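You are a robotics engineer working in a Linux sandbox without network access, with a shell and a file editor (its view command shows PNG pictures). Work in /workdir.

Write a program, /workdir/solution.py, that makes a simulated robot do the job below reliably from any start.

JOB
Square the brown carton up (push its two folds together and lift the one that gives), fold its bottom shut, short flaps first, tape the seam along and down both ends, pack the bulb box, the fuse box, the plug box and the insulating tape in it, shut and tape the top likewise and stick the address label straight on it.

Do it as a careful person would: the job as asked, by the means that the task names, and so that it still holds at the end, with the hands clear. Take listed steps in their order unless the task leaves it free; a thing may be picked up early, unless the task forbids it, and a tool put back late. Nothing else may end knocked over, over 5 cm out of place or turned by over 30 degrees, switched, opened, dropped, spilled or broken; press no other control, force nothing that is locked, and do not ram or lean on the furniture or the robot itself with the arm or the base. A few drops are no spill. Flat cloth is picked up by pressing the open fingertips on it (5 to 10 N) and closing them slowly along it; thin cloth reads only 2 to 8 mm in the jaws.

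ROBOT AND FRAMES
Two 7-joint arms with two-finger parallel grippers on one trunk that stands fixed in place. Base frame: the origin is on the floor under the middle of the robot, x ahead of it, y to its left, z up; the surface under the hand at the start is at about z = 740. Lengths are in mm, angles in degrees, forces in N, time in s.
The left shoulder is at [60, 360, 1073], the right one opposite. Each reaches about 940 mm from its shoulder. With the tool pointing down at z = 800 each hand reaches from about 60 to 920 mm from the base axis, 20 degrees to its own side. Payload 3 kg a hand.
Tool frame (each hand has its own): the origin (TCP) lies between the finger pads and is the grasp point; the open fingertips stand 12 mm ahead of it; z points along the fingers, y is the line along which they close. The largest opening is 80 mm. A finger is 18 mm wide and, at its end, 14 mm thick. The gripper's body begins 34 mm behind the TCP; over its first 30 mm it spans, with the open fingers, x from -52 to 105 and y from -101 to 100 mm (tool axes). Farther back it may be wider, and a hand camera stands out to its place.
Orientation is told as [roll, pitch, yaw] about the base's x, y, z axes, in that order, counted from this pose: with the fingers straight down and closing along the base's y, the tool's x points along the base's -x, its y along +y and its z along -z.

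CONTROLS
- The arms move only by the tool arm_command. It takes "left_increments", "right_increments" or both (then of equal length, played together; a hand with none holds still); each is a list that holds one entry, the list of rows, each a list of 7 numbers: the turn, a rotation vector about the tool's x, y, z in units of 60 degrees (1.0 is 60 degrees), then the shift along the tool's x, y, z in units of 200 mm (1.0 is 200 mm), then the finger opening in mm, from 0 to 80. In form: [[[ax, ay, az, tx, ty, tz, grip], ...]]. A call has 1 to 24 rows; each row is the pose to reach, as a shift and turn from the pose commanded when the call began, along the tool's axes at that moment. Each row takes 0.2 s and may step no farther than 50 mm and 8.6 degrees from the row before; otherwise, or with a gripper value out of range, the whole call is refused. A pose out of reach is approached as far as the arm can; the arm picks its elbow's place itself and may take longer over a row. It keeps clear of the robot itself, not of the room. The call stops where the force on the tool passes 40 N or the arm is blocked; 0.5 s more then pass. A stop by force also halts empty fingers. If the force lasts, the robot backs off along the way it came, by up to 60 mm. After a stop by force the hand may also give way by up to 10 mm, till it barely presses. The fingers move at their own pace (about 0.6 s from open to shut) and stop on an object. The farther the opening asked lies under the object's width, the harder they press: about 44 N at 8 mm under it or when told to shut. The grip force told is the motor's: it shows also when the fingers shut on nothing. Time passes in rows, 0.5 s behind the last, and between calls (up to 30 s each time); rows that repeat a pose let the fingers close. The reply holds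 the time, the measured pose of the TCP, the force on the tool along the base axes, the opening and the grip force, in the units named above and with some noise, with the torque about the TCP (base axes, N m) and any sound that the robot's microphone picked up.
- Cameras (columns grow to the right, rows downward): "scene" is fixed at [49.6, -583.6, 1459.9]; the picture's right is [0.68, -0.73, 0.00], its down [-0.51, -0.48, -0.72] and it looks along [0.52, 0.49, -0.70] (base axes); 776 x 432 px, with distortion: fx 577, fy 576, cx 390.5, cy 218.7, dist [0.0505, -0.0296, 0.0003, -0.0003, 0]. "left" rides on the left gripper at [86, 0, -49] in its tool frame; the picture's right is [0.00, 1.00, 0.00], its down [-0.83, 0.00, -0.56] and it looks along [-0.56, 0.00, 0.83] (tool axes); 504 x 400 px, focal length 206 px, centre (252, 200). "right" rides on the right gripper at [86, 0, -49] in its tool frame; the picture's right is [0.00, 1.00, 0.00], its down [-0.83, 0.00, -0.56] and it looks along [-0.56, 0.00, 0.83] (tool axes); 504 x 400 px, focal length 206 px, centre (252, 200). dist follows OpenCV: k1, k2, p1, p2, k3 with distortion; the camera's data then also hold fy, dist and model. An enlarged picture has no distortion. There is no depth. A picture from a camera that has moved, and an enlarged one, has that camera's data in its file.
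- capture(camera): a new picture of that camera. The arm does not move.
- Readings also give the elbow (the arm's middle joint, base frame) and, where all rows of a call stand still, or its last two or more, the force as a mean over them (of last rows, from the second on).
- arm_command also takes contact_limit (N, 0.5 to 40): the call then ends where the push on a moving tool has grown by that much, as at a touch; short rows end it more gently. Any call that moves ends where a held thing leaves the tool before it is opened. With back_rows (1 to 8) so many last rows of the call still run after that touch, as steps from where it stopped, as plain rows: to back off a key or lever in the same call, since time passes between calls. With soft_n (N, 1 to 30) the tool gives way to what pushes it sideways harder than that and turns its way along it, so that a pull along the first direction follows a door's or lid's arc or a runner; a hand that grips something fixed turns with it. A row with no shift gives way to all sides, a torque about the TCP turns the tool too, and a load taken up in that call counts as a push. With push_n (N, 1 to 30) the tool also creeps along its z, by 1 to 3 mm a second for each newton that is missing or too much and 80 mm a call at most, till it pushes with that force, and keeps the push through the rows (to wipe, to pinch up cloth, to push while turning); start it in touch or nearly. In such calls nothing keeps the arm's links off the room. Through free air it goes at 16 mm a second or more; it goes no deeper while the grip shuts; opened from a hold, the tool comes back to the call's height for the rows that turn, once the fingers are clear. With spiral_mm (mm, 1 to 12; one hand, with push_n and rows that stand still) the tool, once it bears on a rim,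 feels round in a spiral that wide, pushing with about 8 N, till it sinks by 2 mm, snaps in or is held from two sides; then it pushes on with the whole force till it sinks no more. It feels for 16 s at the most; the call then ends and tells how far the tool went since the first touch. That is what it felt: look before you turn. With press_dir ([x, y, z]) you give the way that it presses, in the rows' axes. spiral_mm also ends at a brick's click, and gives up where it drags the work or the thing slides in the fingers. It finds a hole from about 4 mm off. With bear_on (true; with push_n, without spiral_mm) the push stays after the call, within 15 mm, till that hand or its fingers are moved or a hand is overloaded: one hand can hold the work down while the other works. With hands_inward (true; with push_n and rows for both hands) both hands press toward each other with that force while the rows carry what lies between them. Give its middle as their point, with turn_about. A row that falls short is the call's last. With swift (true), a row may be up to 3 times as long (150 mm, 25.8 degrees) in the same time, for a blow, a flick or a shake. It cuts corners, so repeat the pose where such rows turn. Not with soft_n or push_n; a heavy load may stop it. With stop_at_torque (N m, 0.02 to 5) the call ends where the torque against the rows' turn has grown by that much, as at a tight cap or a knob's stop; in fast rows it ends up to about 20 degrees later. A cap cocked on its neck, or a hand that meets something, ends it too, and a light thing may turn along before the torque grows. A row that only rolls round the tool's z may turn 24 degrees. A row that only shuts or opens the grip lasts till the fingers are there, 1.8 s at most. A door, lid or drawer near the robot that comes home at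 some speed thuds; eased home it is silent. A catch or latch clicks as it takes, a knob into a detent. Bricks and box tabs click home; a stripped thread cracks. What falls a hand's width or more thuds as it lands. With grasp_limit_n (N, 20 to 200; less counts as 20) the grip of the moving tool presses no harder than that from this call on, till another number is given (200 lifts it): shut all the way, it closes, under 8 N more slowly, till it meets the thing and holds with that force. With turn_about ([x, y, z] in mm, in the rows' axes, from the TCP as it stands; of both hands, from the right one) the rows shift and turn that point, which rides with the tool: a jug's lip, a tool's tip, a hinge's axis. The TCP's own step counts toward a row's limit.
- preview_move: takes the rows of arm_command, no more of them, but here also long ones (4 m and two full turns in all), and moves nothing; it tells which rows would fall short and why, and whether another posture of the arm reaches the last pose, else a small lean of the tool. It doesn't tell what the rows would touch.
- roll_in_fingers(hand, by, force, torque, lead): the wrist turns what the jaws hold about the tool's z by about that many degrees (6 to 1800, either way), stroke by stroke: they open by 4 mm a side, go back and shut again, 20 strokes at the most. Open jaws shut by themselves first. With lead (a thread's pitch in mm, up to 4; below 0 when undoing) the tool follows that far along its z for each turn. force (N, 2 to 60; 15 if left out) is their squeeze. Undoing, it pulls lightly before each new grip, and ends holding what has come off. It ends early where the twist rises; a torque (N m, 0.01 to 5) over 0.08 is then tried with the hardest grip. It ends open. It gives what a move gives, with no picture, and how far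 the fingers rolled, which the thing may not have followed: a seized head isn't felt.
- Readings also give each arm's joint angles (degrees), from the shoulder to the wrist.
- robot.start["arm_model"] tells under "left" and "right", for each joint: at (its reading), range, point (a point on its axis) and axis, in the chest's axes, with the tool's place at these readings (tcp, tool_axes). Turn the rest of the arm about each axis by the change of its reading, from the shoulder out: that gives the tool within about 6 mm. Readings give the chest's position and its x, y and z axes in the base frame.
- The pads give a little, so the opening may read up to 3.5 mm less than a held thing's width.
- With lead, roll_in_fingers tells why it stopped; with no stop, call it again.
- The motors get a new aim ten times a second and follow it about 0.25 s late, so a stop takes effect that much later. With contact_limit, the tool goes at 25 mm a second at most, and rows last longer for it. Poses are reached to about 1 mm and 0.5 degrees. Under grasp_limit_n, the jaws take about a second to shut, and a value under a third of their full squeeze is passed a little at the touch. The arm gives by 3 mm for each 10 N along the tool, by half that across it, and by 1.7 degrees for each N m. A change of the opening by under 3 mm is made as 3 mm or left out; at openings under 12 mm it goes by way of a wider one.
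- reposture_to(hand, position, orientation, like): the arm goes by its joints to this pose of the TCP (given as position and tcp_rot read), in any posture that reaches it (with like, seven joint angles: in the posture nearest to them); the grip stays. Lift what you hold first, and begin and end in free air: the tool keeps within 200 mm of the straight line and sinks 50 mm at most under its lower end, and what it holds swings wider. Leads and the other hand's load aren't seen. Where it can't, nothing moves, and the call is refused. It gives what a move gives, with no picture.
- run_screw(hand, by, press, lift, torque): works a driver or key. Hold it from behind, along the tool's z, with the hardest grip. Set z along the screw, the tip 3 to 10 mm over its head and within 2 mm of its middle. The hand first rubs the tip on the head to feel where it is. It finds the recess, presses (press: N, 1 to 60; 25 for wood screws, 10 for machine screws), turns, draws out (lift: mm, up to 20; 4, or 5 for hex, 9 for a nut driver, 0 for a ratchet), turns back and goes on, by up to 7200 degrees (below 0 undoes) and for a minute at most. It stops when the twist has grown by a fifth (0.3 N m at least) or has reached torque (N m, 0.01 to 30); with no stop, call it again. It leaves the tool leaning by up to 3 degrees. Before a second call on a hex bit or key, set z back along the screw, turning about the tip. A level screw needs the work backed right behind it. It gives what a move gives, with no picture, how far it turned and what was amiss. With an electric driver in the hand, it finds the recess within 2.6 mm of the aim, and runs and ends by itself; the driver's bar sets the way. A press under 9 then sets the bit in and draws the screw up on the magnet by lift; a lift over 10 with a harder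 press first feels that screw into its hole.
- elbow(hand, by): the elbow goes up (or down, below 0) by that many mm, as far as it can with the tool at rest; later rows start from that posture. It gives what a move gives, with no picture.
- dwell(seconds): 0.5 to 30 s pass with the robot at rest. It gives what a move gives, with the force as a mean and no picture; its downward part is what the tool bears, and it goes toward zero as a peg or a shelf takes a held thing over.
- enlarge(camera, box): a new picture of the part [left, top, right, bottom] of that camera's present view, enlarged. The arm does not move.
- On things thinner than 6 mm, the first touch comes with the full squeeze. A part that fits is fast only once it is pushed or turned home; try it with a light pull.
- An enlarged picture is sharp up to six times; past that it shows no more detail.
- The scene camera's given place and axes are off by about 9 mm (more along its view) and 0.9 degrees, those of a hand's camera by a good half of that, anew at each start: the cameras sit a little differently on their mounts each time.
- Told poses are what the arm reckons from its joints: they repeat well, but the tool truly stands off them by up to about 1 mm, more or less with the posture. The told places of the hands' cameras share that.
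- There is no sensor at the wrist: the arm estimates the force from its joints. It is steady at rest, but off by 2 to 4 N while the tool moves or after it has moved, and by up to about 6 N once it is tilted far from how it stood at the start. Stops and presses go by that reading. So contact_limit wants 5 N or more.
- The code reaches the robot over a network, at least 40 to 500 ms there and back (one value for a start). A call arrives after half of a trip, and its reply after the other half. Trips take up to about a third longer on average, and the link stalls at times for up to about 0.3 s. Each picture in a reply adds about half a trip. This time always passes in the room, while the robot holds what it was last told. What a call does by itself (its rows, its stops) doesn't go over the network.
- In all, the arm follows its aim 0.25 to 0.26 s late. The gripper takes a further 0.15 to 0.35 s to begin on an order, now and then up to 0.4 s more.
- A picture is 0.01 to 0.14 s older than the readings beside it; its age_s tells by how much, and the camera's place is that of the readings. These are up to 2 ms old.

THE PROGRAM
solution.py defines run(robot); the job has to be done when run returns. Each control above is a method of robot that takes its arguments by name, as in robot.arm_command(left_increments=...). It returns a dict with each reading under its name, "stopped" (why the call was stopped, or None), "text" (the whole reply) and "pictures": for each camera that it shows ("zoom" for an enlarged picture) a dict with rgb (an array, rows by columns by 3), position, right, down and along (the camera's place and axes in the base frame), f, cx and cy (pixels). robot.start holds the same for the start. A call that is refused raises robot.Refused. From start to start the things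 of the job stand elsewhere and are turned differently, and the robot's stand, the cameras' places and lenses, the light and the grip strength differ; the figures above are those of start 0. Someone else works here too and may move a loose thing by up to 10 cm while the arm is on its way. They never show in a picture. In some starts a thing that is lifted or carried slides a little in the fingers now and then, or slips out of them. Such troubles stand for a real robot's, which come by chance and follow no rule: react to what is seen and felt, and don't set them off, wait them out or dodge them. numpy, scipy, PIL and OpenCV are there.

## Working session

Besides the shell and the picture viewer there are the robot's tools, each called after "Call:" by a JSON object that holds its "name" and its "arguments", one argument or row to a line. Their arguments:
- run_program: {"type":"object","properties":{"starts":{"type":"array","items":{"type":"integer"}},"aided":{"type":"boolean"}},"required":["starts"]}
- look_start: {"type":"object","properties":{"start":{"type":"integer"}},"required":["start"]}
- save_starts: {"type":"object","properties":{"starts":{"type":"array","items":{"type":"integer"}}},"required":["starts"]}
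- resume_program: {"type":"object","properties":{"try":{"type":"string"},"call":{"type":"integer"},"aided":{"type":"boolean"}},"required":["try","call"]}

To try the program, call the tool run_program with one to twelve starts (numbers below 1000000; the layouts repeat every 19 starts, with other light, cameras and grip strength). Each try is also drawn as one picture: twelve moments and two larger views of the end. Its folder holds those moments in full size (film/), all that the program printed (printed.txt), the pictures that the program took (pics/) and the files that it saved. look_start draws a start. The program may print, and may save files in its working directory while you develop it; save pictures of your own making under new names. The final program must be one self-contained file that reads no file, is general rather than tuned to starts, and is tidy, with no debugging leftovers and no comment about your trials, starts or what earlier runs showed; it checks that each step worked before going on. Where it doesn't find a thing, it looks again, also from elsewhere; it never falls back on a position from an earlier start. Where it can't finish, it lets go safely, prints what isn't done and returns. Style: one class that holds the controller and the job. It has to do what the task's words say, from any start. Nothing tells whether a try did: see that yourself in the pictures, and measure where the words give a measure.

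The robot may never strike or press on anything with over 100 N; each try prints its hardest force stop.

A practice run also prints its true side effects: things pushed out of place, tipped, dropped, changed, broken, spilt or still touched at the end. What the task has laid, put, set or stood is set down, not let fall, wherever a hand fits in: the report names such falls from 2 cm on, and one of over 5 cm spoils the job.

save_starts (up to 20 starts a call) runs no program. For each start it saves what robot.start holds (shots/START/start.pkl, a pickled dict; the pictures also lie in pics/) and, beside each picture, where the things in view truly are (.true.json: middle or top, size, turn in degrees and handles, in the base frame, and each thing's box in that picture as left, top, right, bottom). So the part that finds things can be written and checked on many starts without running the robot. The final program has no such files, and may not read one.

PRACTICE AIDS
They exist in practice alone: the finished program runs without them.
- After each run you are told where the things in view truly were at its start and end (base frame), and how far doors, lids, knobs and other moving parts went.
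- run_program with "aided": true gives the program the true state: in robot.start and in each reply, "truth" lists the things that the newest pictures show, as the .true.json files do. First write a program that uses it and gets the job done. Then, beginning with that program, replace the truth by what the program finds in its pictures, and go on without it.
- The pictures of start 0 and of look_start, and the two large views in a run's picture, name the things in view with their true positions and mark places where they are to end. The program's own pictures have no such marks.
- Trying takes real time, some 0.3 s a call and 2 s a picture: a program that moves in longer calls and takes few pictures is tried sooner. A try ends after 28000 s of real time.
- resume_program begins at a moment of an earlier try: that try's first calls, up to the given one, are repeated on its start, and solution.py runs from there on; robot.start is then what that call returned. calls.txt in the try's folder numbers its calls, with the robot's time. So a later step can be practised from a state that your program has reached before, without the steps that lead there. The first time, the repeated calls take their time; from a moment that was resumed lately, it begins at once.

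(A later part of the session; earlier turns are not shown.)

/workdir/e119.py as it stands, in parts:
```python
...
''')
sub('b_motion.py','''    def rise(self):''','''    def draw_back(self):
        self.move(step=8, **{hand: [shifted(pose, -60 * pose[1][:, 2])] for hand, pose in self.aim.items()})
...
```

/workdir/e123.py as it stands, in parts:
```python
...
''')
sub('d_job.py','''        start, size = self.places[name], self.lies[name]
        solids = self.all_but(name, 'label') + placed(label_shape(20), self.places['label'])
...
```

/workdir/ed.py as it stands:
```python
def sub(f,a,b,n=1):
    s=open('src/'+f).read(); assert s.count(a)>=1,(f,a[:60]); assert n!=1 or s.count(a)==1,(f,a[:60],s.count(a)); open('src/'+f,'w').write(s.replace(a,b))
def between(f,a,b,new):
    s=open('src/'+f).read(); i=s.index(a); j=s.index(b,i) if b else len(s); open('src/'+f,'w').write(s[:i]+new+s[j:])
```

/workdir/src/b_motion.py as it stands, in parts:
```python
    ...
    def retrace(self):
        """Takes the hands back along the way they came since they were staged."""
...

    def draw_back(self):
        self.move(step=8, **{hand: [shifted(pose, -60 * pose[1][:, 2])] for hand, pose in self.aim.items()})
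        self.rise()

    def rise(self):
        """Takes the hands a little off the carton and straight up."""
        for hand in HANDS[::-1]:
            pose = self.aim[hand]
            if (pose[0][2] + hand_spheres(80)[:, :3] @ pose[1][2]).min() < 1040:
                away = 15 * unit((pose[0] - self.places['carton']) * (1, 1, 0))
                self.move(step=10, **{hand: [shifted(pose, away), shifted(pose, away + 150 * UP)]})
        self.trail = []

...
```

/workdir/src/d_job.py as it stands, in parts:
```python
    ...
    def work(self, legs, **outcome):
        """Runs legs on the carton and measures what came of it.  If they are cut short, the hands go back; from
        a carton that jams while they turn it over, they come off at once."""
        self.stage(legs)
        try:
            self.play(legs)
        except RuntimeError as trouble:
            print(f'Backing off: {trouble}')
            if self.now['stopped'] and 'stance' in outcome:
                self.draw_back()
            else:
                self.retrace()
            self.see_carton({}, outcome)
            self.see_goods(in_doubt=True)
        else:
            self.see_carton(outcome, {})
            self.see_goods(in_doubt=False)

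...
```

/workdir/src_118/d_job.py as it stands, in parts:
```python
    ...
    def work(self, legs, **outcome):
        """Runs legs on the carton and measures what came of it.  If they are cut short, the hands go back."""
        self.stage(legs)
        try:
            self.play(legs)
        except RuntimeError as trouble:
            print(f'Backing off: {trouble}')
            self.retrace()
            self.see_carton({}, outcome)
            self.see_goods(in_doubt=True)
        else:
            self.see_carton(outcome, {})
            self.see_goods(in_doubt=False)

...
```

Call:
{"name": "resume_program", "arguments": {
  "try": "117_start157",
  "call": 258,
  "aided": true
}}

```text
start 157: the program ran to its end; ended at 894 s after 283 calls; force stops 0; side effects: parcel back top is still touched; picture: runs/123_start157/film.png
truly, at the start (base frame, mm): brown carton middle [464.0, -172.0, 742.0], turned -70.0 degrees; bulb box middle [429.0, 34.0, 760.0], turned -114.0 degrees; brown carton inside top [422.0, -187.0, 818.0], turned -70.0 degrees; fuse box middle [455.0, 156.0, 752.0], turned -109.0 degrees; plug box middle [531.0, 182.0, 760.0], turned 94.0 degrees; insulating tape middle [567.0, 45.0, 749.0], turned -177.0 degrees; address label middle [676.0, 57.0, 815.0], turned -92.0 degrees; label feeder middle [702.0, 56.0, 777.0], turned -92.0 degrees; brown carton back wall middle [515.0, -313.0, 751.0], turned to 178.0 degrees (shut 90.0, open 0.0); brown carton back bottom flap middle [432.0, -343.0, 751.0], turned to 0.0 degrees (shut 90.0, open 0.0); box file middle [913.0, 115.0, 890.0], turned -88.0 degrees; brown carton left wall middle [452.0, -139.0, 748.0], turned to 2.0 degrees (shut 90.0, open 0.0);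 brown carton front bottom flap middle [380.0, -203.0, 742.0], turned to 0.0 degrees (shut 90.0, open 0.0); brown carton left bottom flap middle [372.0, -168.0, 748.0], turned to 0.0 degrees (shut 90.0, open 0.0); brown carton right wall middle [527.0, -346.0, 744.0], turned to 2.0 degrees (shut 90.0, open 0.0); brown carton right bottom flap middle [448.0, -375.0, 744.0], turned to -0.0 degrees (shut 90.0, open 0.0)
truly, at the end (base frame, mm): brown carton middle [339.0, -263.0, 797.0], turned -75.0 degrees; bulb box middle [429.0, 34.0, 760.0], turned -114.0 degrees; brown carton inside top [304.0, -287.0, 719.0], turned -75.0 degrees; fuse box middle [455.0, 156.0, 752.0], turned -109.0 degrees; plug box middle [531.0, 182.0, 760.0], turned 94.0 degrees; insulating tape middle [567.0, 45.0, 749.0], turned -177.0 degrees; address label middle [676.0, 57.0, 815.0], turned -92.0 degrees; brown carton right top flap middle [260.0, -395.0, 847.0], turned to 1.1 degrees (shut 90.0, open 0.0); brown carton right wall middle [308.0, -395.0, 777.0], turned to 88.1 degrees (shut 90.0, open 0.0); brown carton front top flap middle [288.0, -263.0, 870.0], turned to 0.2 degrees (shut 90.0, open 0.0); brown carton back top flap middle [171.0, -315.0, 790.0], turned to 2.6 degrees (shut 90.0, open 0.0)
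truly, parts that move: brown carton back wall turns from 90 (shut) to 0 (open) degrees: 178 at the start, 46 to 178 on the way, 91.9 at the end; brown carton back bottom flap turns from 90 (shut) to 0 (open) degrees: 0 at the start, -0.3 to 90.3 on the way, 89.7 at the end; brown carton left wall turns from 90 (shut) to 0 (open) degrees: 2 at the start, 2 to 134 on the way, 88.1 at the end; brown carton front bottom flap turns from 90 (shut) to 0 (open) degrees: 0 at the start, 0 to 90.3 on the way, 89.8 at the end; brown carton left bottom flap turns from 90 (shut) to 0 (open) degrees: 0 at the start, 0 to 146.1 on the way, 89.7 at the end; brown carton right wall turns from 90 (shut) to 0 (open) degrees: 2 at the start, 2 to 134 on the way, 88.1 at the end; brown carton right bottom flap turns from 90 (shut) to 0 (open) degrees: -0 at the start, -0 to 149.7 on the way, 89.7 at the end; brown carton left top flap turns from 90 (shut) to 0 (open) degrees: 0 at the start, -0.3 to 0 on the way, -0.3 at the end
Backing off: feigned
Backing off: feigned
Trouble: cannot find the carton
Trouble: cannot find the carton
Trouble: cannot find the carton
Trouble: cannot find the carton
Trouble: cannot find the carton
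Trouble: cannot find the carton
Trouble: cannot find the carton
Trouble: cannot find the carton
Trouble: cannot find the carton
Not done: tipping it on end, tipping it upright.
```

```bash
cd /workdir && grep '^# ' runs/123_start157/log.txt | cut -c1-200 | head -60
```

```text
# PHASE 7 tipping it on end
# station [543 -225.7 0 ]
# DRAWBACK
# carton inverted [512.9 -190.3 -141.3] moved [48.7 10.4 -1.9] err [-1.6 0.7 -0.3] skew 2.8 [90 90 90 90] in0.74 W88/92/88 F90/90/90/90 z866.0 tilt90
# again bulb box
# again bulb box [428.2 34.8 -113.7] (85, 40, 40) tilt 0 q0.63 err [-0.8 0.8 0.3] 
# again fuse box
# again fuse box [453.6 155.6 -109.2] (66, 42, 24) tilt 0 q0.43 err [-1.4 -0.4 -0.2] 
# again plug box
# again plug box [530 182.7 -86.1] (60, 52, 40) tilt 0 q0.54 err [-1 0.7 -0.1] 
# again insulating tape
# again insulating tape [566.3 45.8 -0.3] (54, 54, 19) tilt 0 q0.39 err [-0.7 0.8 -0 ] 
# NOT OK
# PHASE 7 tipping it on end
# station [543 -177.7 0 ]
# DRAWBACK
# carton inverted [512.9 -190.3 -141.3] moved [0 0 0] err [0 0 0] skew 2.8 [90 90 90 90] in0.13 in0.23 on0.19 in0.11 in0.20 on0.26 in0.15 in0.16 on0.21 W88/-/88 F90/90/-/90 z799.0 tilt120
# FAIL RuntimeError('cannot find the carton') tip_on_end:1446/work:1264/see_carton:2508/see_carton:1183
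# LETGO None
# carton inverted [512.9 -190.3 -141.3] moved [0 0 0] err [0 0 0] skew 2.8 [90 90 90 90] in0.12 in0.24 in0.12 in0.23 in0.15 in0.14 W88/-/88 F90/90/-/90 z799.0 tilt120
# FAIL RuntimeError('cannot find the carton') let_go:2384/see_carton:2508/see_carton:1183
# LETGO None
# carton inverted [512.9 -190.3 -141.3] moved [0 0 0] err [0 0 0] skew 2.8 [90 90 90 90] in0.13 in0.24 in0.13 in0.23 in0.15 in0.14 W88/-/88 F90/90/-/90 z799.0 tilt120
# FAIL RuntimeError('cannot find the carton') let_go:2384/see_carton:2508/see_carton:1183
# PHASE 7 tipping it on end
# station [543 -177.7 0 ]
# carton inverted [512.9 -190.3 -141.3] moved [-30.1 -12.6 -321.3] err [0 0 0] skew 2.8 [90 90 90 90] on0.22 on0.22 in0.22 on0.17 on0.22 in0.19 on0.16 on0.18 in0.21 W-/-/88 F90/-/-/- z797.0 tilt121
# FAIL RuntimeError('cannot find the carton') tip_on_end:1446/work:1267/see_carton:2508/see_carton:1183
# LETGO None
# carton inverted [512.9 -190.3 -141.3] moved [0 0 0] err [0 0 0] skew 2.8 [90 90 90 90] in0.12 in0.22 in0.12 in0.25 in0.15 in0.15 W88/-/88 F90/90/-/90 z797.0 tilt121
# FAIL RuntimeError('cannot find the carton') let_go:2384/see_carton:2508/see_carton:1183
# LETGO None
# carton inverted [512.9 -190.3 -141.3] moved [0 0 0] err [0 0 0] skew 2.8 [90 90 90 90] in0.12 in0.21 in0.11 in0.27 in0.15 in0.15 W88/-/88 F90/90/-/90 z796.0 tilt120
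# FAIL RuntimeError('cannot find the carton') let_go:2384/see_carton:2508/see_carton:1183
# PHASE 7 tipping it on end
# station [543 -177.7 0 ]
# carton inverted [512.9 -190.3 -141.3] moved [-30.1 -12.6 -321.3] err [0 0 0] skew 2.8 [90 90 90 90] on0.21 on0.22 in0.20 on0.18 on0.22 in0.29 on0.16 on0.20 in0.25 W-/-/88 F90/-/-/- z797.0 tilt122
# FAIL RuntimeError('cannot find the carton') tip_on_end:1446/work:1267/see_carton:2508/see_carton:1183
# LETGO None
# carton inverted [512.9 -190.3 -141.3] moved [0 0 0] err [0 0 0] skew 2.8 [90 90 90 90] in0.11 in0.25 in0.14 in0.24 in0.13 in0.15 W88/-/88 F90/90/-/90 z797.0 tilt122
# FAIL RuntimeError('cannot find the carton') let_go:2384/see_carton:2508/see_carton:1183
# LETGO None
# carton inverted [512.9 -190.3 -141.3] moved [0 0 0] err [0 0 0] skew 2.8 [90 90 90 90] in0.12 in0.25 in0.11 in0.23 in0.15 in0.17 W88/-/88 F90/90/-/90 z796.0 tilt122
# FAIL RuntimeError('cannot find the carton') let_go:2384/see_carton:2508/see_carton:1183
```

View /workdir/runs/123_start157/film.png

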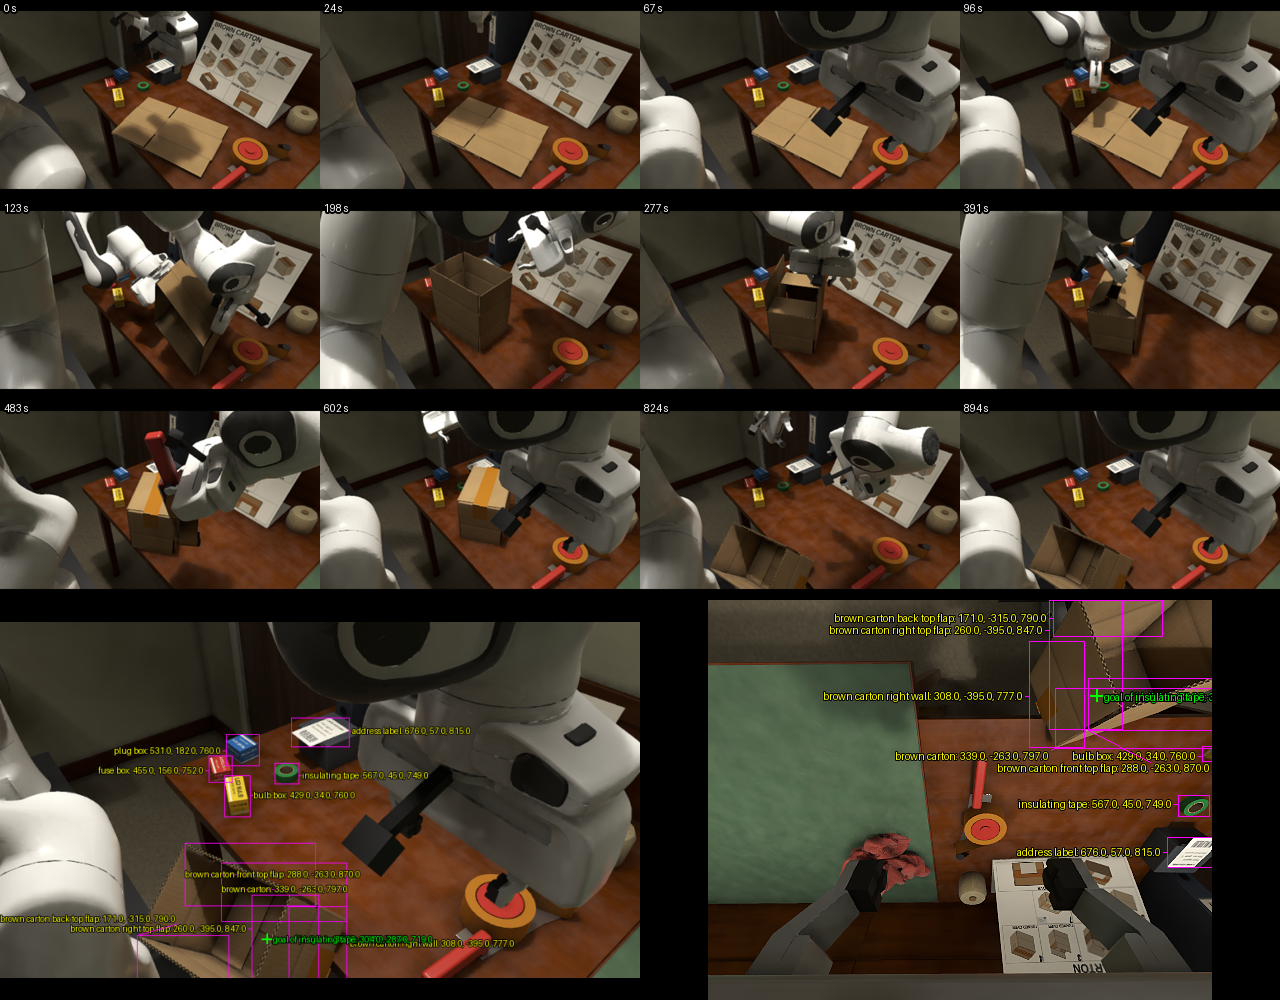

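```bash
cd /workdir && grep -n -B9 -A5 "DRAWBACK" runs/123_start157/log.txt | sed 's/ T\[[^]]*\]//g; s/ q\[[^]]*\]//g' | cut -c1-200; sed -n '/^258/,/^275/p' runs/117_start157/log.txt | sed 's/ T\[[^]]*\]//g; s/ q\[[^]]*\]//g' | cut -c1-200
```

```text
3-260 repostu t533   |l [457 375 1116] [-32 -4 4] F[0 -2 -2] w80.0 g0
4-261 repostu t535   |l [509 189 1110] [-55 9 12] F[-2 -1 -2] w80.0 g0
5-262 repostu t537   |l [501 23 1076] [-64 33 21] F[0 -2 -3] w80.0 g0
6-263 repostu t539   |l [429 -110 1012] [-55 55 40] F[0 -1 -2] w80.0 g0
7-264 repostu t541   |r [493 -311 1029] [43 43 22] F[-1 -2 -2] w80.0 g0
8-265 repostu t542   |r [549 -250 1012] [55 55 41] F[-1 -2 -1] w80.0 g0
9-266 arm_com t544   |l [434 -115 923] [-55 55 41] F[-1 0 -2] w80.0 g0 |r [543 -244 922] [55 55 41] F[-1 -2 0] w80.0 g0
10-267 arm_com t547   |l [448 -131 921] [-54 55 41] F[-10 11 0] w80.0 g0 |r [531 -230 922] [53 55 40] F[9 -14 -2] w80.0 g0
11-268 arm_com t549   |l [463 -152 980] [-54 25 27] F[-7 11 -3] w80.0 g0 |r [520 -268 981] [54 25 26] F[7 -14 -2] w80.0 g0
12:# DRAWBACK
13-269 arm_com t552   |l [454 -107 1012] [-55 25 27] F[0 -2 -2] w80.0 g0 |r [552 -298 1012] [55 25 27] F[0 -1 0] w80.0 g0
14-270 arm_com t556   |r [562 -310 1163] [55 25 27] F[0 -1 -1] w80.0 g0
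15-271 arm_com t560   |l [453 -92 1162] [-55 25 27] F[-1 0 -1] w80.0 g0
16-272 repostu t562   |l [394 -128 1159] [-35 -8 -18] F[-1 -1 -2] w80.0 g0
17-273 repostu t564   |l [397 -74 1119] [0 -1 -62] F[0 -3 1] w80.0 g0
--
55-# station [543 -177.7 0 ]
56-300 repostu t602   |l [514 -31 1051] [-29 55 49] F[-1 0 -2] w80.0 g0
57-301 repostu t604   |l [481 -98 1012] [-55 55 39] F[-1 -1 -2] w80.0 g0
58-302 repostu t606   |r [450 -499 1137] [8 19 -2] F[-1 -1 -1] w80.0 g0
59-303 repostu t608   |r [557 -371 1084] [22 39 8] F[-1 -2 -1] w80.0 g0
60-304 repostu t610   |r [595 -242 1013] [54 55 38] F[0 -3 -2] w80.0 g0
61-305 arm_com t612   |l [486 -104 922] [-55 55 39] F[0 0 -2] w80.0 g0 |r [590 -236 923] [55 55 39] F[0 -3 0] w80.0 g0
62-306 arm_com t615   |l [500 -120 921] [-53 55 39] F[-11 11 2] w80.0 g0 |r [579 -222 923] [53 55 38] F[9 -13 -1] w80.0 g0
63-307 arm_com t619   |l [489 -126 967] [-54 -5 13] F[-5 13 -3] w80.0 g0 |r [516 -252 968] [54 -5 12] F[4 -13 1] w80.0 g0
64:# DRAWBACK
65-308 arm_com t621   |l [474 -85 1001] [-55 -5 13] F[0 1 0] w80.0 g0 |r [522 -295 1002] [55 -5 13] F[0 -1 1] w80.0 g0 >>heard: thud
66-309 arm_com t625   |r [523 -310 1152] [55 -5 13] F[0 0 0] w80.0 g0
67-310 arm_com t629   |l [469 -71 1152] [-55 -5 13] F[2 1 -1] w80.0 g0
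68-311 repostu t631   |l [430 -116 1161] [-28 -20 -31] F[0 0 -1] w80.0 g0
69-312 repostu t633   |l [446 -64 1119] [0 -1 -62] F[0 -2 -2] w80.0 g0
258 enlarge t0 {'camera': 'right'} 
# tape -1 True 3
# PHASE 6 putting the tape gun back
# PHASE 7 tipping it on end
# station [543 -225.7 0 ]
259 repostu t534   |l [456 376 1116] [-32 -5 4] F[-1 -2 -2] w80.0 g0
260 repostu t535   |l [509 190 1110] [-55 10 12] F[-1 -1 -3] w80.0 g0
261 repostu t537   |l [501 22 1076] [-65 33 20] F[0 -2 -2] w80.0 g0
262 repostu t539   |l [429 -110 1012] [-55 55 41] F[-1 -2 -2] w80.0 g0
263 repostu t541   |r [493 -311 1030] [43 43 22] F[-1 -3 -1] w80.0 g0
264 repostu t542   |r [549 -249 1013] [55 55 40] F[-1 -2 -1] w80.0 g0
265 arm_com t544   |l [434 -116 922] [-55 55 41] F[0 0 -2] w80.0 g0 |r [543 -244 922] [55 55 40] F[-1 -2 0] w80.0 g0
266 arm_com t546   |l [447 -131 921] [-54 55 41] F[-8 8 -2] w80.0 g1 |r [531 -230 923] [54 55 40] F[6 -11 -1] w80.0 g0
267 arm_com t552   |l [485 -161 906] [-54 -31 2] F[-1 8 -1] w80.0 g0 |r [487 -291 907] [54 -31 2] F[0 -9 0] w80.0 g0
268 arm_com t553   |l [487 -161 895] [-54 -35 0] F[0 6 -1] w80.0 g0 |r [486 -290 896] [54 -35 0] F[-1 -8 1] w80.0 g0
269 arm_com t555   |l [487 -161 886] [-54 -35 0] F[0 6 0] w80.0 g1 |r [486 -290 887] [54 -35 0] F[-2 -9 0] w80.0 g0
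270 arm_com t556   |l [486 -145 886] [-55 -35 0] F[1 -2 -1] w80.0 g0 |r [486 -307 886] [55 -35 0] F[0 0 0] w80.0 g0
271 arm_com t558   |l [530 -94 1040] [-54 -5 0] F[-1 -2 -1] w80.0 g0 |r [529 -358 1040] [55 -5 0] F[0 0 -2] w80.0 g0
272 repostu t560   |l [488 -137 1056] [-41 -8 -28] F[0 0 0] w80.0 g0
273 repostu t562   |l [477 -134 1085] [-22 -6 -50] F[0 -1 -2] w80.0 g0
274 repostu t564   |l [513 -99 1144] [0 -1 -62] F[-1 -2 2] w80.0 g0
275 repostu t565   |r [506 -345 1076] [28 -10 30] F[-1 -1 -1] w80.0 g0
```

```bash
cd /workdir && awk '$2>515 && $2<640 {printf "%s:%s:%s  ", $1,$2,substr($4,1,3)}' runs/116_start157/calls.txt; echo; ls runs/116_start157/film; ls runs/116_start157/pics | awk -F_ '{printf "%s ", $0}' | tr ' ' '\n' | grep png | sed -n 55,80p | tr '\n' ' '
```

```text
246:517.5:rep  247:519.8:rep  248:522.8:rep  249:523.6:arm  250:523.9:enl  251:534.8:rep  252:536.5:rep  253:538.2:rep  254:539.9:rep  255:542.1:rep  256:543.8:arm  257:546.2:arm  258:551.7:arm  259:552.6:arm  260:554.0:arm  261:555.5:arm  262:561.1:arm  263:565.6:arm  264:567.5:rep  265:569.4:rep  266:571.3:rep  267:574.1:rep  268:576.2:rep  269:577.1:arm  270:577.3:enl  271:577.6:enl  272:578.5:enl  273:578.8:enl  274:581.6:rep  275:583.1:rep  276:584.9:rep  277:585.8:arm  278:586.0:cap  279:586.3:enl  280:588.1:rep  281:589.0:arm  282:589.4:cap  283:589.7:enl  284:592.3:rep  285:594.3:rep  286:595.2:arm  287:595.4:cap  288:595.6:enl  289:598.1:rep  290:600.0:rep  291:601.8:rep  292:602.7:arm  293:602.9:cap  294:603.2:enl  295:620.4:rep  296:622.6:rep  297:624.5:rep  298:626.3:rep  299:628.1:arm  300:630.6:arm  301:636.1:arm  302:639.0:arm  
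00_0s.png
01_36s.png
02_70s.png
03_113s.png
04_166s.png
05_270s.png
06_342s.png
07_477s.png
08_595s.png
09_816s.png
10_959s.png
11_1093s.png
317_left.png 318_zoom.png 321_left.png 322_zoom.png 326_left.png 328_zoom.png 333_left.png 334_zoom.png 354_zoom.png 355_zoom.png 356_zoom.png 357_zoom.png 362_left.png 363_zoom.png 366_left.png 367_zoom.png 372_left.png 373_zoom.png 378_left.png 379_zoom.png 394_zoom.png 395_zoom.png 396_left.png 397_right.png 404_zoom.png 413_right.png 
```

```bash
cd /workdir && cat > e124.py <<'EOF'
from ed import *
sub('d_job.py','''        """Runs legs on the carton and measures what came of it.  If they are cut short, the hands go back; from
        a carton that jams while they turn it over, they come off at once."""''','''        """Runs legs on the carton and measures what came of it.  If they are cut short, the hands go back."""''')
sub('d_job.py','''            if self.now['stopped'] and 'stance' in outcome:
                self.draw_back()
            else:
                self.retrace()
''','''            self.retrace()
''')
between('b_motion.py','    def draw_back(self):','    def rise(self):','')
EOF
python3 e124.py; diff -r src_118 src | grep -c '^[<>]'; python3 mk.py final; awk 'length>120' solution.py; python3 - <<'EOF'
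import ast,re
s=open('/workdir/solution.py').read(); t=ast.parse(s)
names=[n.name for n in ast.walk(t) if isinstance(n,ast.FunctionDef)]+[x.id for n in t.body if isinstance(n,ast.Assign) for tt in n.targets for x in ast.walk(tt) if isinstance(x,ast.Name)]
print([n for n in names if len(re.findall(r'\b'+n+r'\b',s))<2], len(s.splitlines()))
EOF
cp solution.py final_124.py; cp -r src src_124; sed -n '/    def pack(self, name)/,/return name in self.packed/p' solution.py
```

```text
123
['__init__'] 2414
    def pack(self, name):
        def room_gained(places):
            apart = np.linalg.norm((np.vstack([self.places['carton'], places]) - self.places[name])[:, :2], axis=1)
            return penalty(apart[1:] - apart[0], 110, 25)

        for _ in range(5):
            if name in self.packed:
                break
            if self.too_tall(name) and self.lay_down(name):
                continue
            way, inside = self.next_transfer(name, self.places[name])
            if way is None:
                if not self.draw_out(name):
                    self.carry_for([room_gained, self.raising(), self.packing_costs], False, 110, self.crowding)
                continue
            _, hand, grasp, release, place = way
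            if not self.take(name, hand, grasp):
                continue
            self.set_down(name, hand, grasp, release, place)
            if inside:
                del self.things[name]
                if not self.find_inside([self.look(hand)], name):
                    self.find_again(name)
        return name in self.packed
```

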